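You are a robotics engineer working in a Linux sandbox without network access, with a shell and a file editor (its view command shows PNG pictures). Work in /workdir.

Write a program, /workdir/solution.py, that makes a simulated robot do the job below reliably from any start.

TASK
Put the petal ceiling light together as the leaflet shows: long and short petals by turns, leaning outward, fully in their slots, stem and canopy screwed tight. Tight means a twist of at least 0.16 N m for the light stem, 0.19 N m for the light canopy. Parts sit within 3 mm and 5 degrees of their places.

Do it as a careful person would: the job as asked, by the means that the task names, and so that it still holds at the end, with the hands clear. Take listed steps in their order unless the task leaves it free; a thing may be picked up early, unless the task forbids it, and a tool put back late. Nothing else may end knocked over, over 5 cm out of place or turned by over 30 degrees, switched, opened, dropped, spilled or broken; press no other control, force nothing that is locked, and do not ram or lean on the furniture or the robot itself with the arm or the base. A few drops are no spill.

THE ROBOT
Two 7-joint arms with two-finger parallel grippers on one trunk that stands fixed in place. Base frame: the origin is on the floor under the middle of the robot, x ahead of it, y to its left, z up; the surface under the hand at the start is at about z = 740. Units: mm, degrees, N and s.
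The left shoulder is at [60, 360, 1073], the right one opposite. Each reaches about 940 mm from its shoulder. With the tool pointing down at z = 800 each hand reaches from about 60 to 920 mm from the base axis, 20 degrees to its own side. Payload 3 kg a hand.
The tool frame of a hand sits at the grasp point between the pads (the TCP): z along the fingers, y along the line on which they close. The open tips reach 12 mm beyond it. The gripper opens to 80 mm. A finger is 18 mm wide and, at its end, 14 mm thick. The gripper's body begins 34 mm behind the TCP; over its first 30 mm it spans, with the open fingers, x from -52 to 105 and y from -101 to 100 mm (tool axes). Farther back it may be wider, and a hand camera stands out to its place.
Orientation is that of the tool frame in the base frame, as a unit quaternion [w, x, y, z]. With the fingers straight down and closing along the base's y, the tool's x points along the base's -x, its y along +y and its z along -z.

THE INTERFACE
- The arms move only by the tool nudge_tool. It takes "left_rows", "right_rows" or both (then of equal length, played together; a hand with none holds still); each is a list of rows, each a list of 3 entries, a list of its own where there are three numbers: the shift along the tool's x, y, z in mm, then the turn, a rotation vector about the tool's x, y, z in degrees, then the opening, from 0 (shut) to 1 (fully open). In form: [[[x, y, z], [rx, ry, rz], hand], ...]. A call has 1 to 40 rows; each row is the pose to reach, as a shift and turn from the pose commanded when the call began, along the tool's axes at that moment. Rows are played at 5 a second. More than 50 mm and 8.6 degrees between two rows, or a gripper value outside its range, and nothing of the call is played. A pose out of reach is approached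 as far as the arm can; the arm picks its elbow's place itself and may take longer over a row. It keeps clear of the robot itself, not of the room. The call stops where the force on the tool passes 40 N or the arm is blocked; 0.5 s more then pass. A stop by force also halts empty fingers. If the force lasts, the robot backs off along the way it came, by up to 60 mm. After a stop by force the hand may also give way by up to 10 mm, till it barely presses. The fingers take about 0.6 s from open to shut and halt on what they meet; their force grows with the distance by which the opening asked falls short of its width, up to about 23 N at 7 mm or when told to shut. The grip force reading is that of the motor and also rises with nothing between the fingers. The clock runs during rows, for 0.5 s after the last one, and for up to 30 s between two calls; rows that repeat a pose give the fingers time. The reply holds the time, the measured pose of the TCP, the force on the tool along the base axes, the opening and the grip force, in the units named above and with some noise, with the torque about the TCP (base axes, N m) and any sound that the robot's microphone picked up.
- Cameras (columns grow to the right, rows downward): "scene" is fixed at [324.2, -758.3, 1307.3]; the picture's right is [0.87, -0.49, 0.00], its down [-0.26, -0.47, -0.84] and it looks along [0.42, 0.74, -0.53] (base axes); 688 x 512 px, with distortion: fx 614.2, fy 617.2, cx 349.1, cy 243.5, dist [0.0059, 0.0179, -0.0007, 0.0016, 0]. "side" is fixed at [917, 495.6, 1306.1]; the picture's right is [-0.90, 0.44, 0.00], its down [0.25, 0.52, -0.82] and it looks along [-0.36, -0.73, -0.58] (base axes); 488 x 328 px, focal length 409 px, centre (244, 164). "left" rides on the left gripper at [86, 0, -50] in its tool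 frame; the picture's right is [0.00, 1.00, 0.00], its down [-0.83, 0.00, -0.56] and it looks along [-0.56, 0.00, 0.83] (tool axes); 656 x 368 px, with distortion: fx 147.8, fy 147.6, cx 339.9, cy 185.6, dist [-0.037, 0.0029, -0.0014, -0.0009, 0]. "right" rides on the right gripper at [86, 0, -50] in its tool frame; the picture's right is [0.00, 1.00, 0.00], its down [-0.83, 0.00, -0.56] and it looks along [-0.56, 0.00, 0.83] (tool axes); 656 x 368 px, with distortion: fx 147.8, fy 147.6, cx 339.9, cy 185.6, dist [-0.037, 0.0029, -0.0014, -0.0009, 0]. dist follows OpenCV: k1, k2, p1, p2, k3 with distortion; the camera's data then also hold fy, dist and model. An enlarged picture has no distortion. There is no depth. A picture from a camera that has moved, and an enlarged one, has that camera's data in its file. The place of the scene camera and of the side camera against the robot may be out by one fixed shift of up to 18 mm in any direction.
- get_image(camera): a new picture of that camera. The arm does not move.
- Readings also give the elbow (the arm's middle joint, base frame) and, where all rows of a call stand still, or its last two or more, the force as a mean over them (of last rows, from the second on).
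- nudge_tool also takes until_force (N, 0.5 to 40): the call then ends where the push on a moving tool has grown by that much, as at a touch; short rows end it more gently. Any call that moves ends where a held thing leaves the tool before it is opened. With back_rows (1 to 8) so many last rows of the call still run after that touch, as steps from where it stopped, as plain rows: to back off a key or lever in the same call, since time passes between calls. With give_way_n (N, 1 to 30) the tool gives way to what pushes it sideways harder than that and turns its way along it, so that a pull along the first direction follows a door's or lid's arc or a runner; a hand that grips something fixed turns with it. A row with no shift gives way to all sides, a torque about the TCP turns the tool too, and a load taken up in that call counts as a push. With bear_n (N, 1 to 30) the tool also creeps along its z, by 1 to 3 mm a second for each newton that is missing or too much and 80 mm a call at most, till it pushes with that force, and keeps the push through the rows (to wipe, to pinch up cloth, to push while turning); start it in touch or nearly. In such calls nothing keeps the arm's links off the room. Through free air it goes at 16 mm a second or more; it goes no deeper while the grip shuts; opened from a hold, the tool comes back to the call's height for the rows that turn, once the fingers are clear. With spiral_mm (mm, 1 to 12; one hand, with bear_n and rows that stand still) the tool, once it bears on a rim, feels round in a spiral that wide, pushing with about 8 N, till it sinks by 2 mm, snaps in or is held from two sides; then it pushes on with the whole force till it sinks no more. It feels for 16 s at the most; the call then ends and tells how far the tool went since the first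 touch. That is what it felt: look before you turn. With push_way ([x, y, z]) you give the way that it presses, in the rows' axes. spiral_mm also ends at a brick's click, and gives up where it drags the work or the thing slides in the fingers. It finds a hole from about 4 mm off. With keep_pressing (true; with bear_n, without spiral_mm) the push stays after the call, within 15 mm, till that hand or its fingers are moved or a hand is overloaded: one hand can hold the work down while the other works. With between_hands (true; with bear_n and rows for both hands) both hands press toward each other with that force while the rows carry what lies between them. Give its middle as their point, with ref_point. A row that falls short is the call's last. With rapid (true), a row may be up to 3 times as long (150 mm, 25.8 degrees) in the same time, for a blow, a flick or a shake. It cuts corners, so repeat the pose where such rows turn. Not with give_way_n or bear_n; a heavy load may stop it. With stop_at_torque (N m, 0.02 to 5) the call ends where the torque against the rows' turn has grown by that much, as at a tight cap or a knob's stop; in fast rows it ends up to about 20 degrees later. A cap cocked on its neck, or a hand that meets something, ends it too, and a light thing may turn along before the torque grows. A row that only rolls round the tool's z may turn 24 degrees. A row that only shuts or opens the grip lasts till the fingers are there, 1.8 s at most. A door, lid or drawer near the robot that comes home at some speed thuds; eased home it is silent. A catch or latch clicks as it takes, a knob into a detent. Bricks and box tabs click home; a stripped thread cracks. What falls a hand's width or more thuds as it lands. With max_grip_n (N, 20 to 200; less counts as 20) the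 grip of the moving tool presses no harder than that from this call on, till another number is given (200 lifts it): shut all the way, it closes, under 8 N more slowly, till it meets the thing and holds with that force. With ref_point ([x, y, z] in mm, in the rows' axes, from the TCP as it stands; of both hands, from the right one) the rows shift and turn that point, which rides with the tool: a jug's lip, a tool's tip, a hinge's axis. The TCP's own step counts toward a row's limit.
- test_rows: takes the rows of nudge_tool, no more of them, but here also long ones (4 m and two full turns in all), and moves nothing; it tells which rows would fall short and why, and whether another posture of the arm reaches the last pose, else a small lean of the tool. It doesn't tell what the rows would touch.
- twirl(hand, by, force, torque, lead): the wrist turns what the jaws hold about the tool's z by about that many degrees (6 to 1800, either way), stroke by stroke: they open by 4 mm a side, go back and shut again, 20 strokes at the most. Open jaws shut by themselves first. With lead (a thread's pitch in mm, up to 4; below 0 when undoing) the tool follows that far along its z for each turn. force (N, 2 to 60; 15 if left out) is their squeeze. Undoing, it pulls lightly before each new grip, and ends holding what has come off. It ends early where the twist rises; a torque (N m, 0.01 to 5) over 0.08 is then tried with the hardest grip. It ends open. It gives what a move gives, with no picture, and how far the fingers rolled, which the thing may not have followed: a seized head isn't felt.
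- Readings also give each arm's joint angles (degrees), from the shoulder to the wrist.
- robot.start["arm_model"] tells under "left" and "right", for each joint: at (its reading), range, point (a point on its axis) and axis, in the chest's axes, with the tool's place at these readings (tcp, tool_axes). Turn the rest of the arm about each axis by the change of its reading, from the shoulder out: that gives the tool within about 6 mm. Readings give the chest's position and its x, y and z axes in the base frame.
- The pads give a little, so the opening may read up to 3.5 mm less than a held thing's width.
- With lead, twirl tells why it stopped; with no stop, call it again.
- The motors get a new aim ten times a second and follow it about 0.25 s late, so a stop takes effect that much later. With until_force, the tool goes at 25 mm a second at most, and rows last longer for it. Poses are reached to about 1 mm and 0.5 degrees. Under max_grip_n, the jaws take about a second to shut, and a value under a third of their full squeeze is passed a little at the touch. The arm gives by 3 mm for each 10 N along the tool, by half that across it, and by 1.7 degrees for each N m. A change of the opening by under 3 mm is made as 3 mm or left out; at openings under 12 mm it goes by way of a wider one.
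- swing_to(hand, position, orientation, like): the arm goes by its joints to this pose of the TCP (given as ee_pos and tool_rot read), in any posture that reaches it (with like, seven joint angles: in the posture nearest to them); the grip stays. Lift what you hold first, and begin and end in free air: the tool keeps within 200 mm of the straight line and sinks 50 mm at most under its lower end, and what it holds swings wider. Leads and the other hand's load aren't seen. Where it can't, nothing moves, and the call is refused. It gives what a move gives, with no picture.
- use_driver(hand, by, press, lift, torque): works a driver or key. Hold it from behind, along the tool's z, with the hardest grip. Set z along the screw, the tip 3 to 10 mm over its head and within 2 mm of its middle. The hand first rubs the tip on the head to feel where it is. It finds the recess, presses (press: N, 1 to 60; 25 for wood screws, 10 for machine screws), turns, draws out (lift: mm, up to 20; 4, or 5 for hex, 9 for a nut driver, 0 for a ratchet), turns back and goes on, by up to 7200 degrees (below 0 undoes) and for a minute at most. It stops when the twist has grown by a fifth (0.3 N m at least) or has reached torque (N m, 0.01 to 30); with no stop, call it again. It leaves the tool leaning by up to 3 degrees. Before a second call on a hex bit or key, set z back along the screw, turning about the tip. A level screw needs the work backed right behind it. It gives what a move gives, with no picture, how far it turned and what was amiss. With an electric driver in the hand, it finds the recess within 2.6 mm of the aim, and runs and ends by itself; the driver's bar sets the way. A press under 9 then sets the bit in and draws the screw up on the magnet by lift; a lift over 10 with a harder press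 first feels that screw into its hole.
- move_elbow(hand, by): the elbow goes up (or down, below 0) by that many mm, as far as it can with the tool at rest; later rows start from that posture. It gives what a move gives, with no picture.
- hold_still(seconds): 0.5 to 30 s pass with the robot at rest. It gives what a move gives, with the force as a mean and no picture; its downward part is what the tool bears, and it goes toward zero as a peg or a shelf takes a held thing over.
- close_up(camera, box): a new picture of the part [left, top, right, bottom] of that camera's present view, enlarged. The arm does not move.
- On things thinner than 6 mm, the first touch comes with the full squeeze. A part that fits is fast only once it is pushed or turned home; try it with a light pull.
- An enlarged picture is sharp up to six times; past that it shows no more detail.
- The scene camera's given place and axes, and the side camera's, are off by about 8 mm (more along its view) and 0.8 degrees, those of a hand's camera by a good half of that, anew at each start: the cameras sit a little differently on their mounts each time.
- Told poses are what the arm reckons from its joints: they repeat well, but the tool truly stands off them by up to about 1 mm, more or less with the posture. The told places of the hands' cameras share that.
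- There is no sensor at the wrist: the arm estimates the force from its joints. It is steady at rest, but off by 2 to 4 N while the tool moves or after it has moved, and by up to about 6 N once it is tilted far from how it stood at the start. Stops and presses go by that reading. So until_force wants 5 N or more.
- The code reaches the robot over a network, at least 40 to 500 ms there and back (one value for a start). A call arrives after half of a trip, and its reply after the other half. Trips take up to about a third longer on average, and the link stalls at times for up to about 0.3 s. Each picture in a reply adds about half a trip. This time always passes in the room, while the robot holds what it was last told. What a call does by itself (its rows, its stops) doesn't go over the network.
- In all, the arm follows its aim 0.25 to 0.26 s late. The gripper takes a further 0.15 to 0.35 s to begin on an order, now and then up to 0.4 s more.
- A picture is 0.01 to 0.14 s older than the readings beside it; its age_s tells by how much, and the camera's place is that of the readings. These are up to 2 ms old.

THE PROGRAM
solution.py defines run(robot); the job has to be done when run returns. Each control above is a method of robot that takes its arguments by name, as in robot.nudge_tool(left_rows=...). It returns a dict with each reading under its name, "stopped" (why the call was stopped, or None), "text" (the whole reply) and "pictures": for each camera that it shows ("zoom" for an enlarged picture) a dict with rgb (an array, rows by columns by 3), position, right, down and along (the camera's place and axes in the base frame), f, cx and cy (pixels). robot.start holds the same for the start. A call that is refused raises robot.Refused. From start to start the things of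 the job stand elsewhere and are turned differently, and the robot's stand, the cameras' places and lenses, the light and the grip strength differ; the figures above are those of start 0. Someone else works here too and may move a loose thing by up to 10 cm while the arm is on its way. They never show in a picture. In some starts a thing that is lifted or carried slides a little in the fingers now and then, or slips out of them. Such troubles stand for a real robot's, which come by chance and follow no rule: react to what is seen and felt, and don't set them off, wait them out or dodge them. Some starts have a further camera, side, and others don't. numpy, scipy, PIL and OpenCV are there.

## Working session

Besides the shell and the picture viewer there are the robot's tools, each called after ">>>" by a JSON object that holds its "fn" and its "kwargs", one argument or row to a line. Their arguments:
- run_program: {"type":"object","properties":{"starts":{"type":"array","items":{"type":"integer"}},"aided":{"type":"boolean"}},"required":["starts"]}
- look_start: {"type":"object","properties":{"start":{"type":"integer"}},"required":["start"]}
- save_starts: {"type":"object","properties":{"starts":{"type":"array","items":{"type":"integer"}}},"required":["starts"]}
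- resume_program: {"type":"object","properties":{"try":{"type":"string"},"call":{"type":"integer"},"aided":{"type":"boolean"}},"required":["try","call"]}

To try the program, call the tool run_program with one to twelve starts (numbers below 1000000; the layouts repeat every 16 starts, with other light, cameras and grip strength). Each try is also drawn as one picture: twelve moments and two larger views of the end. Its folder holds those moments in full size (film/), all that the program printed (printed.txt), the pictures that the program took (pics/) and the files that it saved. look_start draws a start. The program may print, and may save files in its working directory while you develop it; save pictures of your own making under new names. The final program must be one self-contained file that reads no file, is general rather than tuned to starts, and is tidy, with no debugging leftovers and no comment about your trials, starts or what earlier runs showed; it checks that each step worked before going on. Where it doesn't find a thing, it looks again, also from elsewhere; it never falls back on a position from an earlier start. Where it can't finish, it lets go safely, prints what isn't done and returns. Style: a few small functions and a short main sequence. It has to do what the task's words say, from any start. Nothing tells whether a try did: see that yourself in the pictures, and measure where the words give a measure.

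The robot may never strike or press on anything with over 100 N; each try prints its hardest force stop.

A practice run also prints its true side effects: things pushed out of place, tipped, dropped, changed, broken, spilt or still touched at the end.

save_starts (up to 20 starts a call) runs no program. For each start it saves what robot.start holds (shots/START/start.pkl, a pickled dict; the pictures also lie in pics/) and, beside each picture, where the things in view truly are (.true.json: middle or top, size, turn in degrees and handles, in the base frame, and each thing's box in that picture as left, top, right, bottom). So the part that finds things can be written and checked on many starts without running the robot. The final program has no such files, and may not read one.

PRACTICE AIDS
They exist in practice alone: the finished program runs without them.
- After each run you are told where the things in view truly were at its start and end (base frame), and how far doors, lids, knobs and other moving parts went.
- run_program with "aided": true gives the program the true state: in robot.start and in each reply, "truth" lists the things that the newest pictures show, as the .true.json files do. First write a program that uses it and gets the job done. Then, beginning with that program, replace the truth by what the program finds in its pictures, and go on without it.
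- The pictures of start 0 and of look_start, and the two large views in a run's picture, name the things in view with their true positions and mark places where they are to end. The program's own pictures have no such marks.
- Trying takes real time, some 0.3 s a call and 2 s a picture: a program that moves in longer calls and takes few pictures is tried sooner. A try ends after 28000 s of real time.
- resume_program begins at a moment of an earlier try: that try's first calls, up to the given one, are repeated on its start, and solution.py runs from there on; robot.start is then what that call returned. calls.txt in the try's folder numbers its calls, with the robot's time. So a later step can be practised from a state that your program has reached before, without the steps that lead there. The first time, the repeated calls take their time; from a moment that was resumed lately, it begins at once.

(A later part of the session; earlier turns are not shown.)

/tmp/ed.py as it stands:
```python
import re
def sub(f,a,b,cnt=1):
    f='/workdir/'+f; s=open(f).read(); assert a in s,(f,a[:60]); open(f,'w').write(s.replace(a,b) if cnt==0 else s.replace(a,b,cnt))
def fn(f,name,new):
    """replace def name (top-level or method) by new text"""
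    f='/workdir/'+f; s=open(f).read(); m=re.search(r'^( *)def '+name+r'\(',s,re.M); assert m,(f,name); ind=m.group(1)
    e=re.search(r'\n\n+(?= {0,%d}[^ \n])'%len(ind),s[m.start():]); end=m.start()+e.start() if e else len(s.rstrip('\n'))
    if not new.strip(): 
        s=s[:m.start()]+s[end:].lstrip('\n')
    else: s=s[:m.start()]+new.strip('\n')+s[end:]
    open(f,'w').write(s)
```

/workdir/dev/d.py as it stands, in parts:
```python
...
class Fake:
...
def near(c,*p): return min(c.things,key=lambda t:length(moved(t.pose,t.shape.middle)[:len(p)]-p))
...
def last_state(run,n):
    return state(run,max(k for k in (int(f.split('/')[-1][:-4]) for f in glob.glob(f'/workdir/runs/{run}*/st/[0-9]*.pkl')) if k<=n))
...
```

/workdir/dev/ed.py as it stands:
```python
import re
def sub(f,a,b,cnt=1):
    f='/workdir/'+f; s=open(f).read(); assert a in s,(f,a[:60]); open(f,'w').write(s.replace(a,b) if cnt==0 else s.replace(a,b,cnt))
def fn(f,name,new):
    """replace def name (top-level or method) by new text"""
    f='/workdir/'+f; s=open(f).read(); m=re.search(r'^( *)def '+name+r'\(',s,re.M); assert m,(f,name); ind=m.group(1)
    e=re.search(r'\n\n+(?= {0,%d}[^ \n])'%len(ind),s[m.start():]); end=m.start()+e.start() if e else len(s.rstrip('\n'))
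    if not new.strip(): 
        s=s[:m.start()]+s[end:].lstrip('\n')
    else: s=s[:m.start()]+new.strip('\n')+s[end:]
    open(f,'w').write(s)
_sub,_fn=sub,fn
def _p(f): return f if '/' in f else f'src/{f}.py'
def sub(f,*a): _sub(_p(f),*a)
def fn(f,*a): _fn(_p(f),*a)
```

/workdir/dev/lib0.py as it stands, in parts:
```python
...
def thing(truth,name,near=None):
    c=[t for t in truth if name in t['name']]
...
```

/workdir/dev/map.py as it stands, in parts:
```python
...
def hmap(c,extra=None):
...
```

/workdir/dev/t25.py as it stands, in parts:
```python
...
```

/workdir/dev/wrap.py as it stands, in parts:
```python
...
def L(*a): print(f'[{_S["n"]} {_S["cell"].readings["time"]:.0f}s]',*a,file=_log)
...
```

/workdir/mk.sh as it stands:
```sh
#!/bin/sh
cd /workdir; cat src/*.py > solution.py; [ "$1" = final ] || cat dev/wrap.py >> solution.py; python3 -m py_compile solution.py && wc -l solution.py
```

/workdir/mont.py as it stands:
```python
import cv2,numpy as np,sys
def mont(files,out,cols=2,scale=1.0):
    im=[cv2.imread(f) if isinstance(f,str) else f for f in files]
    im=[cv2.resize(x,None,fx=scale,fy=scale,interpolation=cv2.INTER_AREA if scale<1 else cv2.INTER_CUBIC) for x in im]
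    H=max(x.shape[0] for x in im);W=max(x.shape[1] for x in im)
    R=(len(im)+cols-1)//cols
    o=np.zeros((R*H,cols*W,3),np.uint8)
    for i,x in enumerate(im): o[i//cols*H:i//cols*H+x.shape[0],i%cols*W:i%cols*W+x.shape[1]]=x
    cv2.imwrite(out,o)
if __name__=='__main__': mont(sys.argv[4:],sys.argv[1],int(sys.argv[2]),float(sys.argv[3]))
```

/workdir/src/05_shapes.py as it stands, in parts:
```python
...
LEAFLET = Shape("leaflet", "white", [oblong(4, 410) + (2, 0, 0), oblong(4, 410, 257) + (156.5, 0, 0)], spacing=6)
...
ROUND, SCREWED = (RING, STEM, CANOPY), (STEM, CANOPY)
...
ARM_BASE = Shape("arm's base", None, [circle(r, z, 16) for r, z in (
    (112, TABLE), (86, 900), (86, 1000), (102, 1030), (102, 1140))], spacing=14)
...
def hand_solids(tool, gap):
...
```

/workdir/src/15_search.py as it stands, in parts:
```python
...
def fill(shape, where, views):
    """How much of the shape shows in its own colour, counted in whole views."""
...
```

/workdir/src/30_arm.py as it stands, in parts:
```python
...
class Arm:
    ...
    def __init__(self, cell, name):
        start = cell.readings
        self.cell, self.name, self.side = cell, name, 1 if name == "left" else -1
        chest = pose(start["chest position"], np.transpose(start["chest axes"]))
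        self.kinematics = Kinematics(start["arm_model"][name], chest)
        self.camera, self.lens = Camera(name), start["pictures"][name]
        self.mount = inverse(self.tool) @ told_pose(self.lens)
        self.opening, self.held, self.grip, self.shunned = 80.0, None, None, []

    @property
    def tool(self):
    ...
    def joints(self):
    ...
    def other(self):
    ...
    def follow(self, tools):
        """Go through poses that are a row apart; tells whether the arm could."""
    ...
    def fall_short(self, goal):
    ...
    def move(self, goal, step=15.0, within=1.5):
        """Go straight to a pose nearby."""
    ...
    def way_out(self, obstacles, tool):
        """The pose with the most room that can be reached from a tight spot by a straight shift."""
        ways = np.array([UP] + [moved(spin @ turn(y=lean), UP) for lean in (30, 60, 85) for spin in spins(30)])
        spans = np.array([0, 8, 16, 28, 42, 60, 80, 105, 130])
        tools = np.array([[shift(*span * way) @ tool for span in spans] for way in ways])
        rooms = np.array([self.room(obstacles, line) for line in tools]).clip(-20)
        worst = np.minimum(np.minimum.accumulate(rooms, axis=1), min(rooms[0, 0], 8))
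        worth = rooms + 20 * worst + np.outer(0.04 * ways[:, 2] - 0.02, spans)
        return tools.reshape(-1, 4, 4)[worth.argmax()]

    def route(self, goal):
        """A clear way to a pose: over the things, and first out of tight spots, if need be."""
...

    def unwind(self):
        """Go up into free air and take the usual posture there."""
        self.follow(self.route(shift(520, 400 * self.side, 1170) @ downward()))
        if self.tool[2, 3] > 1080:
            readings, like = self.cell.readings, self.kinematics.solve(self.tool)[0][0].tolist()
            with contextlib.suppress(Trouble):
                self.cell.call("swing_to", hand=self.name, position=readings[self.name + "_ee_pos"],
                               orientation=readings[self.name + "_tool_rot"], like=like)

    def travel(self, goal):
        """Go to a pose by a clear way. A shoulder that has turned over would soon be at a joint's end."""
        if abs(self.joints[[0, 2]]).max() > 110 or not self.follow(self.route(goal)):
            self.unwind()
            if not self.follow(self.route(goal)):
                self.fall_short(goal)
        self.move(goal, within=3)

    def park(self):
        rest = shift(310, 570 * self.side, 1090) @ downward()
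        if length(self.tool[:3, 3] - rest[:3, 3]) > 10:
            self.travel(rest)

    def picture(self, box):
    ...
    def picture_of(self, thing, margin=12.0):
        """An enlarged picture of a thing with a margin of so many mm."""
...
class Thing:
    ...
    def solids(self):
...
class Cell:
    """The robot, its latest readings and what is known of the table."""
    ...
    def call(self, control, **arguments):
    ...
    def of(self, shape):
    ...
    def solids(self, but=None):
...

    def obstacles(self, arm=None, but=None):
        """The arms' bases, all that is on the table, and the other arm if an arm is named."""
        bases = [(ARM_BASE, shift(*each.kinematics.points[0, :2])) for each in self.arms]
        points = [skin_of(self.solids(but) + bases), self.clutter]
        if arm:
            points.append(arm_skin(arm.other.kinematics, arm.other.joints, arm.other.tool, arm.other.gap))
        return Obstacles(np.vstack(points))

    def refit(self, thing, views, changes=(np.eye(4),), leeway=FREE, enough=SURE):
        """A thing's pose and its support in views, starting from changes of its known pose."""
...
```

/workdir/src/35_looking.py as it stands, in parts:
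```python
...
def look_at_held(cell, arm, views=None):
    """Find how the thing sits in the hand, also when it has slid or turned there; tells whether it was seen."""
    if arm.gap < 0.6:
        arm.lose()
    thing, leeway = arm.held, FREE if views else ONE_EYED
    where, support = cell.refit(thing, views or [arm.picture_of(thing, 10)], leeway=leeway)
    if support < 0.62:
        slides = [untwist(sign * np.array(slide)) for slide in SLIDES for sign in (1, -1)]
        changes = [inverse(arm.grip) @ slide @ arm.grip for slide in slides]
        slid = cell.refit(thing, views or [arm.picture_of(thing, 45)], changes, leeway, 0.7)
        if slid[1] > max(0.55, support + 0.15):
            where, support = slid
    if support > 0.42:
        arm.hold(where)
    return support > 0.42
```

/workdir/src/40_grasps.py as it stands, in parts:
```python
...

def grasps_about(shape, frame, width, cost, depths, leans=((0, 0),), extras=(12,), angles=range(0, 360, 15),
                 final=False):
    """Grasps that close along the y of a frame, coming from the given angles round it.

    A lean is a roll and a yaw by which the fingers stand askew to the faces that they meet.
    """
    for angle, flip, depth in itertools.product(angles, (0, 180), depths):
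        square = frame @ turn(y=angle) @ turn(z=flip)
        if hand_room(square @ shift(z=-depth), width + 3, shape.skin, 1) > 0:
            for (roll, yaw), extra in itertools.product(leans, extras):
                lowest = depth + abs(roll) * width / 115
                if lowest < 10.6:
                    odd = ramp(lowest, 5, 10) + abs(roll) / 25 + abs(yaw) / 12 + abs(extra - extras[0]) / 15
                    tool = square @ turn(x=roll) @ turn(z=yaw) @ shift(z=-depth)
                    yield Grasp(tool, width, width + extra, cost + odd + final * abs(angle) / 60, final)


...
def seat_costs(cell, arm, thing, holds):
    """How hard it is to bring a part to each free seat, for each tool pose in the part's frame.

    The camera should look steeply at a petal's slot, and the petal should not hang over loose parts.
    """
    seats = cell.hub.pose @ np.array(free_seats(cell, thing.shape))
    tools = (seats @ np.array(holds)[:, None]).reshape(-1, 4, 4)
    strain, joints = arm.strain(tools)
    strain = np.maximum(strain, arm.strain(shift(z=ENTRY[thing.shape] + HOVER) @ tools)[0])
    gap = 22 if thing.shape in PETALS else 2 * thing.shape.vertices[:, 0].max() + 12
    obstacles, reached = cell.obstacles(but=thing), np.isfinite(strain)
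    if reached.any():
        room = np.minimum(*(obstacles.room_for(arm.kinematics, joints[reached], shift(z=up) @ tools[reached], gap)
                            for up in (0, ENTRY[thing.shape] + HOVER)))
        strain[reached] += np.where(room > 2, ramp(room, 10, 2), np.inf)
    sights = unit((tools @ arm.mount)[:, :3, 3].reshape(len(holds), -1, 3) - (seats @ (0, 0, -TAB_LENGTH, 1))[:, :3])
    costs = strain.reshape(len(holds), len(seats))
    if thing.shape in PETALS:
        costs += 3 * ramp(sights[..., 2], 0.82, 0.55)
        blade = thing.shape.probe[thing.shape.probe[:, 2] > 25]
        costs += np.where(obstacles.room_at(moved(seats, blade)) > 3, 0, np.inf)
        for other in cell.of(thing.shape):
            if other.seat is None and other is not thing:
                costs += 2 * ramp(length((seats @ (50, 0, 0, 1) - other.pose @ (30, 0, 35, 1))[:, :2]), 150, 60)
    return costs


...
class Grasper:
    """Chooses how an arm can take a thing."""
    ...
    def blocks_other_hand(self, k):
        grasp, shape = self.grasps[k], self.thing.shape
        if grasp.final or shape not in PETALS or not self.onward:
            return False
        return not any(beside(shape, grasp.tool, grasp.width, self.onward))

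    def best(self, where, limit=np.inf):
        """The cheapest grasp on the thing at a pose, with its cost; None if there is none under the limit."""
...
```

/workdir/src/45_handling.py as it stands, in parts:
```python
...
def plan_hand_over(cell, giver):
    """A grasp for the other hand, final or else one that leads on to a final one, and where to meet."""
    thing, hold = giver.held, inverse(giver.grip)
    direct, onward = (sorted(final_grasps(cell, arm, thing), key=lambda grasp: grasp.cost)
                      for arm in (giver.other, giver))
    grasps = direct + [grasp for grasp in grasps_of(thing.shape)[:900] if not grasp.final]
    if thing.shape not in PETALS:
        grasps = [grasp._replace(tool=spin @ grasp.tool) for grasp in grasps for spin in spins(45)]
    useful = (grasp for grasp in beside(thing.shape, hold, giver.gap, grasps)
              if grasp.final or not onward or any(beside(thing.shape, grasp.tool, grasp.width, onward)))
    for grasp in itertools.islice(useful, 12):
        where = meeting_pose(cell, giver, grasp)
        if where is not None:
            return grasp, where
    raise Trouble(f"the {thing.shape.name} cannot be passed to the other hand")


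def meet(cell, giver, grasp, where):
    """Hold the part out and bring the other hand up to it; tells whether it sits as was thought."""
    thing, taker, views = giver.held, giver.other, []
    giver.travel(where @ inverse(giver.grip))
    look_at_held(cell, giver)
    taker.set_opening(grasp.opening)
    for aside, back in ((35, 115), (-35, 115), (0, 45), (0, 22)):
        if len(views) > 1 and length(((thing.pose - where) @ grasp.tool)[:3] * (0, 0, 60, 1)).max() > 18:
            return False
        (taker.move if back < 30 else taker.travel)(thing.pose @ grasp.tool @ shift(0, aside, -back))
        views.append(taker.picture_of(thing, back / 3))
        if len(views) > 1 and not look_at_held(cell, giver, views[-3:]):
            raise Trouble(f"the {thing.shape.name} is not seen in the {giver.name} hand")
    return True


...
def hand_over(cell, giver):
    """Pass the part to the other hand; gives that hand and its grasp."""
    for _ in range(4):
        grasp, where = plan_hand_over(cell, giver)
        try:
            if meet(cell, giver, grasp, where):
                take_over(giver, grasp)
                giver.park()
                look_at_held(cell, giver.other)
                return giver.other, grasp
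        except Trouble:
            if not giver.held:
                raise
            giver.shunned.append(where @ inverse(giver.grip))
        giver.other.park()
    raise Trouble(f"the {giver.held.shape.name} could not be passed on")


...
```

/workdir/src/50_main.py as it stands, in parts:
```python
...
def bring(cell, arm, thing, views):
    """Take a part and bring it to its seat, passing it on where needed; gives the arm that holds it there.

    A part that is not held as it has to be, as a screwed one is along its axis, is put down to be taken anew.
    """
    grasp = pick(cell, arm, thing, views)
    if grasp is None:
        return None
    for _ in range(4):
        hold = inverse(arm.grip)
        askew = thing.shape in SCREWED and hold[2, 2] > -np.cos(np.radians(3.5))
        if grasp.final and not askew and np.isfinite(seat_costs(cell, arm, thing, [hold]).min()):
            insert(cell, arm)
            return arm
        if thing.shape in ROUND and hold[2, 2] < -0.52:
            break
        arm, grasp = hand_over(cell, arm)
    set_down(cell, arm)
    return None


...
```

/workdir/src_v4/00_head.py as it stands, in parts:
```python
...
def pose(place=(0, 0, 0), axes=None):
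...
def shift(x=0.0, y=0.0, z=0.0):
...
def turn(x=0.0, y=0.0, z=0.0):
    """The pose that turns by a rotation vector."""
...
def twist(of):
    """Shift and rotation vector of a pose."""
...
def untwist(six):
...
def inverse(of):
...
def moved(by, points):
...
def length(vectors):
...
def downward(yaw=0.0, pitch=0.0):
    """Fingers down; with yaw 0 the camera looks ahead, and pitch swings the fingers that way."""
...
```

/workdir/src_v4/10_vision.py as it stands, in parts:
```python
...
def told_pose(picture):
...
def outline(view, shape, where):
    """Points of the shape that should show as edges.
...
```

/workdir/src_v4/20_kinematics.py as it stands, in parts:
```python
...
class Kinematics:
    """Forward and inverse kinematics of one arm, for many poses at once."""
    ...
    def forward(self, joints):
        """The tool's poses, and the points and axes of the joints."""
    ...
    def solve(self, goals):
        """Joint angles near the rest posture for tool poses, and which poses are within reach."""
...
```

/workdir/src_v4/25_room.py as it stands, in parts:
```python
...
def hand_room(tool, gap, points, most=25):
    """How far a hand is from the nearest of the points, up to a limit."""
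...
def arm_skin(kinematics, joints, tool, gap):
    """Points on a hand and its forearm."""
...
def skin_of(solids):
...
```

```bash
cd /workdir/dev && cat > p.py <<'EOF'
from ed import *
# 1 elbow
sub('30_arm','''    def travel(self, goal):
        """Go to a pose by a clear way. A shoulder that has turned over would soon be at a joint's end."""
        if abs(self.joints[[0, 2]]).max() > 110 or not self.follow(self.route(goal)):
            self.unwind()
            if not self.follow(self.route(goal)):
                self.fall_short(goal)
        self.move(goal, within=3)

    def park(self):
        rest = shift(310, 570 * self.side, 1090) @ downward()
        if length(self.tool[:3, 3] - rest[:3, 3]) > 10:
            self.travel(rest)
''','''    def travel(self, goal):
        """Go to a pose by a clear way. A shoulder that has turned over would soon be at a joint's end."""
        if abs(self.joints[[0, 2]]).max() > 110 or not self.follow_route(goal):
            self.unwind()
            if not self.follow_route(goal):
                self.fall_short(goal)
        self.move(goal, within=3)

    def park(self):
        if length(self.tool[:3, 3] - self.rest[:3, 3]) > 10:
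            self.travel(self.rest)
''')
sub('30_arm','''    def unwind(self):
        """Go up into free air and take the usual posture there."""
        self.follow(self.route(shift(520, 400 * self.side, 1170) @ downward()))
''','''    def keep_elbow_up(self):
        """The elbow creeps outward as the arm goes to and fro, but the routes count on its usual place."""
        usual = self.kinematics.forward(self.kinematics.solve(self.tool)[0])[1][0, 3]
        if usual[2] - self.cell.readings[self.name + "_elbow"][2] > 10:
            with contextlib.suppress(Trouble):
                self.cell.call("move_elbow", hand=self.name, by=150)

    def follow_route(self, goal):
        """Tells whether the arm could go all the way."""
        tools = self.route(goal)
        for part in np.array_split(tools, len(tools) // 14 + 1):
            if not self.follow(part):
                return False
            self.keep_elbow_up()
        return True

    def unwind(self):
        """Go up into free air and take the usual posture there."""
        self.follow_route(shift(520, 400 * self.side, 1170) @ downward())
''')
sub('30_arm','''        self.mount = inverse(self.tool) @ told_pose(self.lens)
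''','''        self.mount = inverse(self.tool) @ told_pose(self.lens)
        self.rest = shift(310, 570 * self.side, 1090) @ downward()
        self.skin_at_rest = arm_skin(self.kinematics, self.kinematics.solve(self.rest)[0][0], self.rest, 80)
''')
# 4 way_out
sub('30_arm','''        worth = rooms + 20 * worst + np.outer''','''        worth = rooms + 3 * worst + 17 * np.minimum(worst, 2.5) + np.outer''')
# 5 parked arm
sub('30_arm','''    def obstacles(self, arm=None, but=None):
        """The arms' bases, all that is on the table, and the other arm if an arm is named."""
        bases = [(ARM_BASE, shift(*each.kinematics.points[0, :2])) for each in self.arms]
        points = [skin_of(self.solids(but) + bases), self.clutter]
''','''    def obstacles(self, arm=None, but=None, more=()):
        """The arms' bases, all that is on the table, and the other arm if an arm is named."""
        bases = [(ARM_BASE, shift(*each.kinematics.points[0, :2])) for each in self.arms]
        points = [skin_of(self.solids(but) + bases), self.clutter, *more]
''')
sub('40_grasps','''    obstacles, reached = cell.obstacles(but=thing), np.isfinite(strain)''','''    obstacles, reached = cell.obstacles(but=thing, more=[arm.other.skin_at_rest]), np.isfinite(strain)''')
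fn('40_grasps','beside','''
def beside(shape, hold, gap, grasps, spare=4.5):
    """Those of the grasps that a hand can come in for while the other holds the part and then draws back."""
    fingers = [(finger, where @ shift(z=-back)) for finger, where in hand_solids(hold, gap + 14) for back in (0, 40)]
    points = np.vstack([moved(where, part.probe) for part, where in fingers])
    points = points[length(points - shape.middle) < 300]
    way_in = [np.eye(4), shift(z=-100)] + COMING_IN[::-1]
    return (grasp for grasp in grasps if hold[:3, 2] @ grasp.tool[:3, 2] < 0.6 and
            all(hand_room(grasp.tool @ step, grasp.opening, points, spare + 1) > spare and
                hand_room(grasp.tool @ step, grasp.opening, shape.skin, 5) > 4.5 for step in way_in))
''')
sub('40_grasps','''

def grasps_about(''','''# Where a hand looks from as it comes in to take a part from the other.
COMING_IN = [shift(0, 35, -115), shift(0, -35, -115), shift(z=-45), shift(z=-22)]


def grasps_about(''')
sub('40_grasps','''beside(shape, grasp.tool, grasp.width, self.onward))''','''beside(shape, grasp.tool, grasp.width, self.onward, 6))''')
sub('45_handling','''any(beside(thing.shape, grasp.tool, grasp.width, onward)))''','''any(beside(thing.shape, grasp.tool, grasp.width, onward, 9)))''')
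sub('45_handling','''    for aside, back in ((35, 115), (-35, 115), (0, 45), (0, 22)):
        if len(views) > 1 and length(((thing.pose - where) @ grasp.tool)[:3] * (0, 0, 60, 1)).max() > 18:
            return False
        (taker.move if back < 30 else taker.travel)(thing.pose @ grasp.tool @ shift(0, aside, -back))
        views.append(taker.picture_of(thing, back / 3))
''','''    for step in COMING_IN:
        if len(views) > 1 and length(((thing.pose - where) @ grasp.tool)[:3] * (0, 0, 60, 1)).max() > 18:
            return False
        (taker.move if step is COMING_IN[-1] else taker.travel)(thing.pose @ grasp.tool @ step)
        views.append(taker.picture_of(thing, -step[2, 3] / 3))
''')
# 6 bring
sub('50_main','''    for _ in range(4):
        hold = inverse(arm.grip)''','''    for passes in itertools.count():
        hold = inverse(arm.grip)''')
sub('50_main','''        if thing.shape in ROUND and hold[2, 2] < -0.52:''','''        if passes == 4 or (thing.shape in ROUND and hold[2, 2] < -0.52):''')
# 2 slid fits
sub('35_looking','''        slid = cell.refit(thing, views or [arm.picture_of(thing, 45)], changes, leeway, 0.7)
        if slid[1] > max(0.55, support + 0.15):
            where, support = slid
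''','''        views = views or [arm.picture_of(thing, 45)]
        slid, slid_support = cell.refit(thing, views, changes, leeway, 0.7)
        before, after = (sum(len(outline(view, thing.shape, at)[0]) for view in views) for at in (thing.pose, slid))
        if slid_support > max(0.55, support + 0.15) and after > 0.6 * before and fill(thing.shape, slid, views) > 0.1:
            where, support = slid, slid_support
''')
EOF
python3 p.py && cat > t26.py <<'EOF'
from d import *
from map import hmap
ims=[]
for run,n,xy in(('030_start135',307,(865,274)),('030_start133',932,(882,158)),('030_start140',362,(746,341))):
    c=last_state(run,n); th=near(c,*xy); im=hmap(c); P0=moved(th.pose,th.shape.middle)
    print([ (twist(t.pose).round(1)) for t in c.of(LEAFLET)])
    u,v=int(700-P0[1]),int(1050-P0[0]); ims.append(cv2.resize(im[max(0,v-150):v+150,u-150:u+150],(500,500)))
cv2.imwrite('/workdir/v/a.png',np.hstack(ims))
EOF
python3 t26.py; python3 t25.py 2>&1 | sed -n 16,20p | cut -c1-200
```

```text
[array([844.3, 544.4, 746.3,  -0. ,  -0. ,  -0.1]), array([844.3,  16.9, 745.9,   0. ,   0. ,   0.1])]
[array([843.8, 455.5, 745.1,  -0. ,  -0. ,   0. ]), array([841.8, -75.3, 747.5,   0. ,  -0. ,  -0.1])]
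[array([843.5, 544.8, 744.6,  -0. ,   0. ,   0. ]), array([848. ,  14.4, 737.5,   0. ,  -0. ,   0. ])]
030_start133 973 left held short petal gap 36.4 tool [857. 196. 773.] [ 0.17  0.02 -0.99] goal [389.  17. 810.] [-0.02  0.17 -0.99]
   first [5.8] [ True] hand [11. 10.  9. 15. 21.  8. 13. 18. 22.] balls [28.] held 5.8
      out [-65.   0. 113.] [25.]      out [  0.   0. 130.] [25.]      out [  0.   0. 130.] [25.]
   goal [25.] [ True] hand [144. 144. 143. 143. 130. 121.  97. 169. 111.] balls [28.] held 25.0
      out [  0.   0. 130.] [25.]      out [  0.   0. 130.] [25.]      out [  0.   0. 130.] [25.]
```

View /workdir/v/a.png

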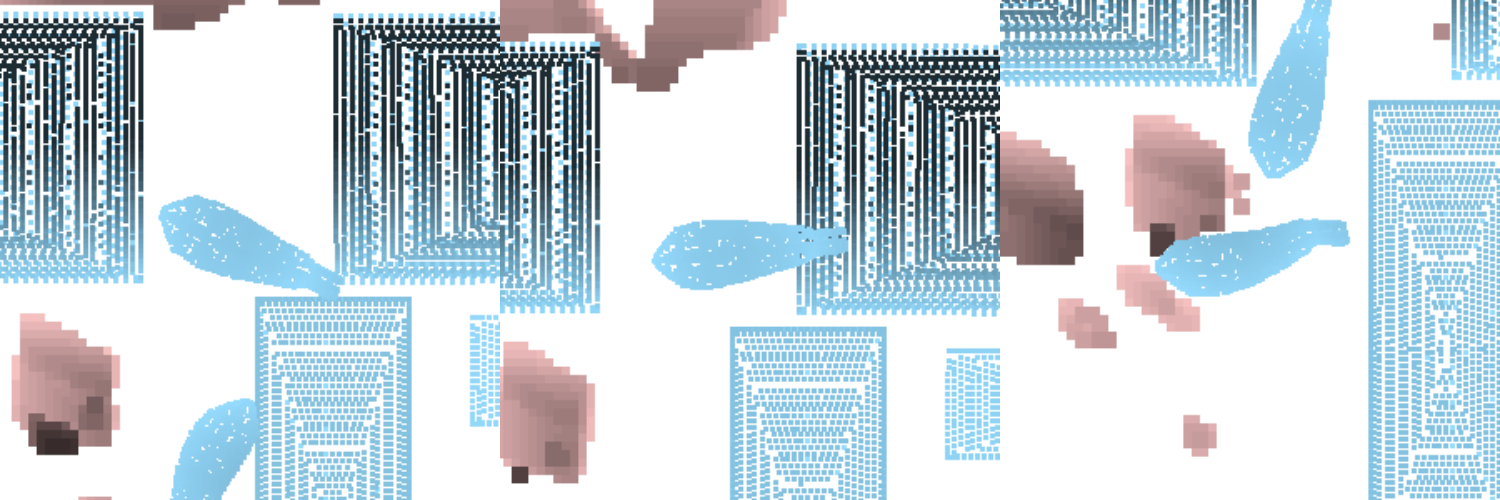

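```bash
cd /workdir/dev && cat > t27.py <<'EOF'
from d import *
import d
cases=[('030_start135',307,(865,274)),('030_start135',442,(869,274)),('030_start135',528,(861,271)),('030_start133',932,(882,158)),('030_start133',957,(857,182))]
print(np.array(Fake(0).start['arm_model']['left']['range']).T)
def test(tag):
    out=[]
    for run,n,xy in cases:
        c=last_state(run,n); th=near(c,*xy); arm=c.arms[1]; G=Grasper(c,arm,th); rng=np.random.default_rng(0); m=shift(*th.shape.middle); r=[]
        for k in range(8):
            P=th.pose@m@untwist(rng.normal(0,1,6)*(.7,.7,.7,2,2,2)*(k>0))@inverse(m); r.append(G.best(P)[0])
        r=np.array(r); out.append(f'{np.isfinite(r).sum()} {np.median(r):.1f}')
    print(tag,out,flush=True)
test('base')
Kinematics.MARGIN[0,3]=30; test('j4 30')
Kinematics.MARGIN[0,3]=45
d.ARM_RADIUS=66.
def arm_balls(kinematics, joints):
    tools, points, axes = kinematics.forward(joints)
    elbow, wrist, last = points[:, 3:4], points[:, 4:5], moved(tools, [(0, 0, -207)])
    forearm = wrist + np.linspace(0, 1, 6)[:, None] * (elbow - wrist)
    return np.concatenate([last, forearm, forearm[:, :2] + 64 * axes[:, 5:6]], 1)
d.arm_balls=arm_balls
test('r66')
Kinematics.MARGIN[0,3]=30; test('both')
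EOF
time python3 t27.py
```

```text
[[-164.  -99. -164.    6. -164.  -33. -209.]
 [ 164.   99.  164.  174.  164.  179.  119.]]
base ['6 10.3', '0 inf', '0 inf', '0 inf', '5 8.9']
j4 30 ['7 9.1', '0 inf', '0 inf', '0 inf', '7 7.5']
r66 ['6 10.1', '0 inf', '0 inf', '0 inf', '5 8.9']
both ['7 8.8', '1 inf', '1 inf', '0 inf', '7 7.5']
real	0m36.373s
user	0m36.028s
sys	0m0.508s
```

```bash
cd /workdir && ls runs | tail -40 | tr '\n' ' '; grep -h "   short" runs/0[23]*/log.txt | cut -c1-330 | head -20
```

```text
023_start55 023_start58 023_start59 023_start61 023_start63 024_start22 025_start22 026_start22 027_start65 027_start67 027_start69 027_start70 027_start71 027_start76 027_start77 027_start78 028_start100 028_start104 028_start105 028_start107 028_start109 028_start96 029_start112 029_start114 029_start116 029_start120 029_start121 029_start122 029_start123 029_start127 030_start129 030_start131 030_start133 030_start134 030_start135 030_start140 030_start141 030_start142 031_start22 032_start22 [121 307s]    short [836.9 -74.3 884.4] [ 0.2 -0.2 -1. ] [-1.1  4.   1.3  1.   0.   2.4] [ 26.1  75.8 -10.4  25.4  -4.6  74.8  75.9] [ 25.   71.2  -4.7  44.  -10.9  73.   82.2] ['right hand out of reach, approached as far as the arm can: row 1 (row 1: the arm is stretched; short by 5.0 mm and 3.0 degrees)', "right joints allow a
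[421 804s]    short [351.6 242.9 838.5] [ 0.8 -0.2 -0.5] [-137.6  -66.1   51.8    3.6    8.1   -9.9] [ 69.2  28.3   3.6  97.6 -57.7  73.7 -76.9] [ 72.8  45.6   5.1  93.6 -70.3  70.4 -69.3] ['right hand out of reach, approached as far as the arm can: row 1 (row 1: the arm would meet the other arm; short by 15.0 mm and 1.0 degrees
[149 320s]     short petal[398  53 746] short petal[661 -80 746] short petal[837 119 748] short petal[626  36 796] long petal[ 669 -240  755] long petal[ 383 -315  746] long petal[ 623 -392  812] long petal[ 748 -392  811] long petal[ 810 -392  811] ring[459 224 755] stem[ 798 -119  817] canopy[ 806 -163  764] short petal[687  4
[177 399s]     short petal[452 137 747] short petal[673  65 748] short petal[807 172 798] short petal[684 172 797] short petal[623 172 796] long petal[ 803 -412  745] long petal[ 594 -325  746] long petal[ 569 -273  813] long petal[ 630 -266  812] long petal[ 754 -253  812] ring[694 469 762] stem[ 446 -487  750] canopy[ 698 -398
[227 524s]     short petal[453 136 746] short petal[674  64 747] short petal[808 171 797] short petal[685 172 795] short petal[623 172 796] long petal[ 802 -412  746] long petal[ 594 -325  747] long petal[ 569 -273  812] long petal[ 630 -266  812] long petal[ 754 -253  813] ring[693 464 766] stem[ 446 -487  750] canopy[ 698 -398
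[273 616s]     short petal[453 136 747] short petal[674  64 747] short petal[808 171 797] short petal[685 171 796] short petal[623 171 796] long petal[ 802 -411  746] long petal[ 593 -325  747] long petal[ 568 -273  812] long petal[ 630 -266  812] long petal[ 754 -253  812] stem[ 446 -487  750] canopy[ 698 -398  757] ring[534 36
[313 743s]    short [537.  303.  901.3] [-0.4  0.8  0.4] [   7.2  -17.2  -65.8  -23.3 -108.2   87.3] [  41.7   80.5   35.4   27.3  -14.9   79.5 -115.8] [ 20.   89.   52.   51.   63.5  75.4 -47. ] ['right hand out of reach, approached as far as the arm can: row 1 (row 1: the arm is stretched; short by 2.0 mm and 5.0 degrees)', "r
[187 482s]     short petal[651 113 745] short petal[455 155 747] short petal[552  94 746] short petal[854 323 746] short petal[723 211 797] long petal[ 732 -341  745] long petal[658 -45 748] long petal[ 413 -184  747] long petal[ 622 -192  812] long petal[ 746 -192  812] ring[ 489 -405  767] stem[ 481 -482  750] canopy[ 557 -349
[377 1072s]    short [ 604.2 -481.8  791.4] [ 0.5  0.3 -0.8] [-2.   0.2  3.3 -1.6  9.7 31.1] [ 22.3  37.8 -41.  123.9  90.6  51.2 118.7] [-11.1  29.1  -1.4 125.9  93.6  23.2 138.7] ['right hand out of reach, approached as far as the arm can: row 2 (row 2: joint 7 at its end (1 is at the shoulder); short by 1.0 mm and 7.0 degrees
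[179 382s]     short petal[582 235 748] short petal[440 175 748] short petal[700 280 751] short petal[816 280 747] short petal[747 172 796] long petal[ 407 -124  747] long petal[ 623 -241  812] long petal[ 685 -241  812] long petal[ 808 -240  812] long petal[ 747 -241  813] ring[ 697 -299  768] stem[ 499 -546  750] canopy[ 708 -
[381 955s]     short petal[583 235 748] short petal[440 175 747] short petal[700 281 750] short petal[816 280 748] short petal[747 172 796] long petal[ 407 -124  747] long petal[ 623 -241  813] long petal[ 685 -241  813] long petal[ 808 -241  813] long petal[ 747 -241  814] canopy[ 642 -410  756]
[179 370s]     short petal[623 -22 746] short petal[860 173 748] short petal[578  70 752] short petal[857  71 797] short petal[734  70 797] long petal[ 636 -200  746] long petal[ 611 -508  760] long petal[ 691 -392  813] long petal[ 749 -369  812] long petal[ 806 -347  812] ring[498 133 754] stem[462 327 749] canopy[ 528 -268  7
[173 393s]     short petal[655 120 745] short petal[799 116 750] short petal[503 -10 745] short petal[702 172 745] short petal[747  21 795] long petal[ 720 -271  745] long petal[ 551 -276  746] long petal[ 578 -435  813] long petal[ 701 -420  813] long petal[ 762 -413  812] ring[ 423 -118  754] stem[459 182 750] canopy[553 364 7
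[224 521s]     short petal[655 120 747] short petal[799 116 750] short petal[502 -10 746] short petal[702 172 746] short petal[747  22 796] long petal[ 720 -271  745] long petal[ 551 -276  745] long petal[ 578 -435  813] long petal[ 701 -420  813] long petal[ 762 -413  813] stem[460 182 751] canopy[555 363 761] ring[ 487 -146  7
[365 834s]    short [ 643.7 -115.8  928.4] [ 0. -0. -1.] [-0.1  0.8 11.  -0.4 -0.  -0. ] [ 18.5  22.8   4.6 107.8  -2.7  48.9 -99.4] [ 15.8  23.9   7.6 108.   -4.5  48.2 -98.2] ["right joints allow a turn about the tool's z of: [250.0, -140.0]"]
[408 907s]     short petal[655 120 747] short petal[798 116 751] short petal[503 -10 745] short petal[702 172 746] short petal[747  22 796] long petal[ 720 -271  745] long petal[ 550 -276  747] long petal[ 578 -435  813] long petal[ 701 -420  813] long petal[ 762 -412  813] canopy[555 362 761] ring[694 319 763] stem[565 -74 847]
```

```bash
cd /workdir && cat > dev/extra.py <<'EOF'
def run(robot):
    cell=Cell(robot)
    for arm in cell.arms:
        arm.other.park()
        K=copy.deepcopy(arm.kinematics); K.low[3]=27
        for y,z,pitch,yaw in((275,760,0,90),(275,760,10,-90),(160,760,0,90),(160,760,15,0),(0,800,0,0),(400,760,0,-90),(-100,880,0,0)):
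            def T(x): return shift(x,y*arm.side,z)@turn(y=-pitch)@downward(yaw)
            xs=np.arange(700,1000,2.); J,ok=K.solve(np.array([T(x) for x in xs])); top=xs[ok].max(); x45=xs[ok&(J[:,3]>44.9)].max()
            arm.travel(shift(z=200)@T(x45-90)); 
            X=np.arange(x45-30,x45+40,2.)
            rows=[[list(map(float,s[:3])),list(map(float,s[3:])),1.] for s in [twist(inverse(arm.tool)@T(x)) for x in X]]
            r=robot.test_rows(**{arm.name+'_rows':rows})
            L(arm.name,y,z,pitch,yaw,'x45',x45,'x35',xs[ok&(J[:,3]>35)].max(),'top',top,'X0',X[0],r['text'][:260].replace('\n',' | '))
EOF
./mk.sh
```

```text
2326 solution.py
```

>>> {"fn": "run_program", "kwargs": {
  "starts": [22,23],
  "aided": true
}}

```text
start 22: the program ran to its end; ended at 111 s after 54 calls; force stops 0; side effects: none; picture: runs/033_start22/film.png
truly, at the start (base frame, mm): ceiling light hub middle [361.0, -302.0, 772.0], turned -71.0 degrees; long brass petal middle [472.0, -326.0, 753.0], turned -107.0 degrees; long brass petal middle [515.0, -267.0, 813.0], turned -75.0 degrees; long brass petal middle [575.0, -251.0, 813.0], turned -75.0 degrees; long brass petal middle [635.0, -432.0, 746.0], turned -50.0 degrees; long brass petal middle [695.0, -220.0, 813.0], turned -75.0 degrees; short copper petal middle [735.0, 119.0, 797.0], turned 93.0 degrees; short copper petal middle [673.0, 115.0, 797.0], turned 93.0 degrees; short copper petal middle [611.0, 111.0, 797.0], turned 93.0 degrees; short copper petal middle [549.0, 107.0, 797.0], turned 93.0 degrees; short copper petal middle [547.0, -38.0, 746.0], turned -24.0 degrees; opal light ring middle [690.0, -15.0, 755.0], turned 144.0 degrees; light stem middle [785.0, -102.0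, 817.0], turned 91.0 degrees; light canopy middle [797.0, -175.0, 766.0], turned -175.0 degrees; copper petal block middle [611.0, 114.0, 751.0], turned 93.0 degrees; brass petal block middle [573.0, -243.0, 751.0], turned -75.0 degrees
truly, at the end (base frame, mm): ceiling light hub middle [361.0, -302.0, 772.0], turned -71.0 degrees; long brass petal middle [472.0, -326.0, 753.0], turned -107.0 degrees; long brass petal middle [515.0, -267.0, 813.0], turned -75.0 degrees; long brass petal middle [575.0, -251.0, 813.0], turned -75.0 degrees; long brass petal middle [635.0, -432.0, 746.0], turned -50.0 degrees; long brass petal middle [695.0, -220.0, 813.0], turned -75.0 degrees; short copper petal middle [735.0, 119.0, 797.0], turned 93.0 degrees; short copper petal middle [673.0, 115.0, 797.0], turned 93.0 degrees; short copper petal middle [611.0, 111.0, 797.0], turned 93.0 degrees; short copper petal middle [549.0, 107.0, 797.0], turned 93.0 degrees; short copper petal middle [547.0, -38.0, 746.0], turned -24.0 degrees; opal light ring middle [690.0, -15.0, 755.0], turned 144.0 degrees; light stem middle [785.0, -102.0, 817.0], turned 91.0 degrees; light canopy middle [797.0, -175.0, 766.0], turned -175.0 degrees; brass petal block middle [573.0, -243.0, 751.0], turned -75.0 degrees; light parts board middle [785.0, -102.0, 749.0], turned -89.0 degrees
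calls 40 t111 cpu4 mem100 [0, 0, 0, 0, 0] []

start 23: the program ran to its end; ended at 103 s after 52 calls; force stops 0; side effects: none; picture: runs/033_start23/film.png
truly, at the start (base frame, mm): ceiling light hub middle [589.0, 22.0, 772.0], turned -85.0 degrees; long brass petal middle [492.0, -227.0, 748.0], turned -114.0 degrees; long brass petal middle [550.0, -121.0, 748.0], turned 69.0 degrees; long brass petal middle [719.0, -70.0, 748.0], turned 170.0 degrees; long brass petal middle [747.0, -192.0, 813.0], turned -90.0 degrees; long brass petal middle [809.0, -192.0, 813.0], turned -90.0 degrees; short copper petal middle [864.0, 275.0, 747.0], turned 82.0 degrees; short copper petal middle [722.0, 302.0, 748.0], turned 14.0 degrees; short copper petal middle [621.0, 131.0, 746.0], turned 0.0 degrees; short copper petal middle [579.0, 223.0, 773.0], turned 87.0 degrees; short copper petal middle [419.0, 266.0, 746.0], turned -103.0 degrees; opal light ring middle [728.0, 79.0, 755.0], turned 171.0 degrees; light stem middle [790.0, 20.0, 817.0], turned 90.0 degrees; light canopy middle [790.0, -60.0, 766.0], turned 90.0 degrees; miniature lamp middle [635.0, 375.0, 757.0], turned -94.0 degrees; miniature plant middle [705.0, 365.0, 764.0], turned -83.0 degrees
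truly, at the end (base frame, mm): ceiling light hub middle [589.0, 22.0, 772.0], turned -85.0 degrees; long brass petal middle [492.0, -227.0, 748.0], turned -114.0 degrees; long brass petal middle [550.0, -121.0, 748.0], turned 69.0 degrees; long brass petal middle [719.0, -70.0, 748.0], turned 170.0 degrees; long brass petal middle [747.0, -192.0, 813.0], turned -90.0 degrees; long brass petal middle [809.0, -192.0, 813.0], turned -90.0 degrees; short copper petal middle [864.0, 275.0, 747.0], turned 82.0 degrees; short copper petal middle [722.0, 302.0, 748.0], turned 14.0 degrees; short copper petal middle [621.0, 131.0, 746.0], turned 0.0 degrees; short copper petal middle [579.0, 223.0, 773.0], turned 87.0 degrees; short copper petal middle [419.0, 266.0, 746.0], turned -103.0 degrees; opal light ring middle [728.0, 79.0, 755.0], turned 171.0 degrees; light stem middle [790.0, 20.0, 817.0], turned 90.0 degrees; light canopy middle [790.0, -60.0, 766.0], turned 90.0 degrees; brass petal block middle [685.0, -184.0, 751.0], turned -90.0 degrees; light parts board middle [790.0, 20.0, 749.0], turned -90.0 degrees
calls 38 t103 cpu3 mem100 [0, 0, 0, 0, 0] []
```

```bash
cd /workdir && cat runs/033_start22/log.txt runs/033_start23/log.txt | cut -c1-300
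```

```text
[5 13s] right 275 760 0 90 x45 846.0 x35 852.0 top 856.0 X0 816.0 right hand would fall short: row 23, 24, 25, 26, 27, 28, 29, 30, 31, 32, 33, 34, 35 (row 23: the arm is stretched; short by 5.0 mm and 0.0 degrees; no clear posture reaches the last pose from here)
[8 22s] right 275 760 10 -90 x45 876.0 x35 884.0 top 886.0 X0 846.0 right hand would fall short: row 24, 25, 26, 27, 28, 29, 30, 31, 32, 33, 34, 35 (row 24: the arm is stretched; short by 5.0 mm and 0.0 degrees; no clear posture reaches the last pose from here)
[11 30s] right 160 760 0 90 x45 824.0 x35 832.0 top 834.0 X0 794.0 right hand would fall short: row 23, 24, 25, 26, 27, 28, 29, 30, 31, 32, 33, 34, 35 (row 23: the arm is stretched; short by 4.0 mm and 0.0 degrees; no clear posture reaches the last pose from here)
[13 35s] right 160 760 15 0 x45 870.0 x35 876.0 top 880.0 X0 840.0 right hand would fall short: row 23, 24, 25, 26, 27, 28, 29, 30, 31, 32, 33, 34, 35 (row 23: the arm is stretched; short by 4.0 mm and 0.0 degrees; no clear posture reaches the last pose from here)
[14 38s] right 0 800 0 0 x45 768.0 x35 776.0 top 780.0 X0 738.0 right hand would fall short: row 24, 25, 26, 27, 28, 29, 30, 31, 32, 33, 34, 35 (row 24: the arm is stretched; short by 5.0 mm and 0.0 degrees; no clear posture reaches the last pose from here; it does with the tool turned by [21.0, -21
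[16 43s] right 400 760 0 -90 x45 848.0 x35 856.0 top 858.0 X0 818.0 right hand would fall short: row 23, 24, 25, 26, 27, 28, 29, 30, 31, 32, 33, 34, 35 (row 23: the arm is stretched; short by 4.0 mm and 0.0 degrees; no clear posture reaches the last pose from here)
[18 50s] right -100 880 0 0 x45 712.0 x35 720.0 top 724.0 X0 682.0 right hand would fall short: row 24, 25, 26, 27, 28, 29, 30, 31, 32, 33, 34, 35 (row 24: the arm is stretched; short by 4.0 mm and 0.0 degrees; no clear posture reaches the last pose from here; it does with the tool turned by [21.0, 
[25 69s] left 275 760 0 90 x45 846.0 x35 852.0 top 856.0 X0 816.0 left hand would fall short: row 22, 23, 24, 25, 26, 27, 28, 29, 30, 31, 32, 33, 34, 35 (row 22: the arm is stretched; short by 3.0 mm and 0.0 degrees; no clear posture reaches the last pose from here)
[30 80s] left 275 760 10 -90 x45 876.0 x35 884.0 top 886.0 X0 846.0 left hand would fall short: row 23, 24, 25, 26, 27, 28, 29, 30, 31, 32, 33, 34, 35 (row 23: the arm is stretched; short by 4.0 mm and 0.0 degrees; no clear posture reaches the last pose from here)
[33 89s] left 160 760 0 90 x45 824.0 x35 832.0 top 834.0 X0 794.0 left hand would fall short: row 23, 24, 25, 26, 27, 28, 29, 30, 31, 32, 33, 34, 35 (row 23: the arm is stretched; short by 4.0 mm and 0.0 degrees; no clear posture reaches the last pose from here)
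[35 94s] left 160 760 15 0 x45 870.0 x35 876.0 top 880.0 X0 840.0 left hand would fall short: row 23, 24, 25, 26, 27, 28, 29, 30, 31, 32, 33, 34, 35 (row 23: the arm is stretched; short by 4.0 mm and 0.0 degrees; no clear posture reaches the last pose from here)
[36 97s] left 0 800 0 0 x45 768.0 x35 776.0 top 780.0 X0 738.0 left hand would fall short: row 24, 25, 26, 27, 28, 29, 30, 31, 32, 33, 34, 35 (row 24: the arm is stretched; short by 4.0 mm and 0.0 degrees; no clear posture reaches the last pose from here; it does with the tool turned by [-21.0, -21.
[38 103s] left 400 760 0 -90 x45 848.0 x35 856.0 top 858.0 X0 818.0 left hand would fall short: row 23, 24, 25, 26, 27, 28, 29, 30, 31, 32, 33, 34, 35 (row 23: the arm is stretched; short by 3.0 mm and 0.0 degrees; no clear posture reaches the last pose from here)
[40 111s] left -100 880 0 0 x45 712.0 x35 720.0 top 724.0 X0 682.0 left hand would fall short: row 24, 25, 26, 27, 28, 29, 30, 31, 32, 33, 34, 35 (row 24: the arm is stretched; short by 4.0 mm and 0.0 degrees; no clear posture reaches the last pose from here; it does with the tool turned by [0.0, -3
[4 10s] right 275 760 0 90 x45 844.0 x35 852.0 top 856.0 X0 814.0 right hand would fall short: row 24, 25, 26, 27, 28, 29, 30, 31, 32, 33, 34, 35 (row 24: the arm is stretched; short by 4.0 mm and 0.0 degrees; no clear posture reaches the last pose from here)
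[7 19s] right 275 760 10 -90 x45 876.0 x35 884.0 top 886.0 X0 846.0 right hand would fall short: row 24, 25, 26, 27, 28, 29, 30, 31, 32, 33, 34, 35 (row 24: the arm is stretched; short by 5.0 mm and 0.0 degrees; no clear posture reaches the last pose from here)
[10 28s] right 160 760 0 90 x45 824.0 x35 832.0 top 834.0 X0 794.0 right hand would fall short: row 23, 24, 25, 26, 27, 28, 29, 30, 31, 32, 33, 34, 35 (row 23: the arm is stretched; short by 4.0 mm and 0.0 degrees; no clear posture reaches the last pose from here)
[12 32s] right 160 760 15 0 x45 870.0 x35 876.0 top 880.0 X0 840.0 right hand would fall short: row 23, 24, 25, 26, 27, 28, 29, 30, 31, 32, 33, 34, 35 (row 23: the arm is stretched; short by 4.0 mm and 0.0 degrees; no clear posture reaches the last pose from here)
[13 35s] right 0 800 0 0 x45 768.0 x35 776.0 top 780.0 X0 738.0 right hand would fall short: row 24, 25, 26, 27, 28, 29, 30, 31, 32, 33, 34, 35 (row 24: the arm is stretched; short by 5.0 mm and 0.0 degrees; no clear posture reaches the last pose from here; it does with the tool turned by [21.0, -21
[15 40s] right 400 760 0 -90 x45 848.0 x35 856.0 top 858.0 X0 818.0 right hand would fall short: row 23, 24, 25, 26, 27, 28, 29, 30, 31, 32, 33, 34, 35 (row 23: the arm is stretched; short by 4.0 mm and 0.0 degrees; no clear posture reaches the last pose from here)
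[17 47s] right -100 880 0 0 x45 712.0 x35 720.0 top 724.0 X0 682.0 right hand would fall short: row 24, 25, 26, 27, 28, 29, 30, 31, 32, 33, 34, 35 (row 24: the arm is stretched; short by 4.0 mm and 0.0 degrees; no clear posture reaches the last pose from here; it does with the tool turned by [21.0, 
[24 66s] left 275 760 0 90 x45 844.0 x35 852.0 top 854.0 X0 814.0 left hand would fall short: row 24, 25, 26, 27, 28, 29, 30, 31, 32, 33, 34, 35 (row 24: the arm is stretched; short by 5.0 mm and 0.0 degrees; no clear posture reaches the last pose from here)
[28 75s] left 275 760 10 -90 x45 876.0 x35 884.0 top 886.0 X0 846.0 left hand would fall short: row 23, 24, 25, 26, 27, 28, 29, 30, 31, 32, 33, 34, 35 (row 23: the arm is stretched; short by 3.0 mm and 0.0 degrees; no clear posture reaches the last pose from here)
[31 84s] left 160 760 0 90 x45 824.0 x35 830.0 top 834.0 X0 794.0 left hand would fall short: row 23, 24, 25, 26, 27, 28, 29, 30, 31, 32, 33, 34, 35 (row 23: the arm is stretched; short by 4.0 mm and 0.0 degrees; no clear posture reaches the last pose from here)
[33 89s] left 160 760 15 0 x45 868.0 x35 876.0 top 880.0 X0 838.0 left hand would fall short: row 24, 25, 26, 27, 28, 29, 30, 31, 32, 33, 34, 35 (row 24: the arm is stretched; short by 4.0 mm and 0.0 degrees; no clear posture reaches the last pose from here)
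[34 91s] left 0 800 0 0 x45 768.0 x35 776.0 top 780.0 X0 738.0 left hand would fall short: row 24, 25, 26, 27, 28, 29, 30, 31, 32, 33, 34, 35 (row 24: the arm is stretched; short by 4.0 mm and 0.0 degrees; no clear posture reaches the last pose from here; it does with the tool turned by [-21.0, -21.
[36 97s] left 400 760 0 -90 x45 848.0 x35 856.0 top 858.0 X0 818.0 left hand would fall short: row 23, 24, 25, 26, 27, 28, 29, 30, 31, 32, 33, 34, 35 (row 23: the arm is stretched; short by 4.0 mm and 0.0 degrees; no clear posture reaches the last pose from here)
[38 103s] left -100 880 0 0 x45 712.0 x35 720.0 top 724.0 X0 682.0 left hand would fall short: row 24, 25, 26, 27, 28, 29, 30, 31, 32, 33, 34, 35 (row 24: the arm is stretched; short by 4.0 mm and 0.0 degrees; no clear posture reaches the last pose from here; it does with the tool turned by [0.0, -3
```

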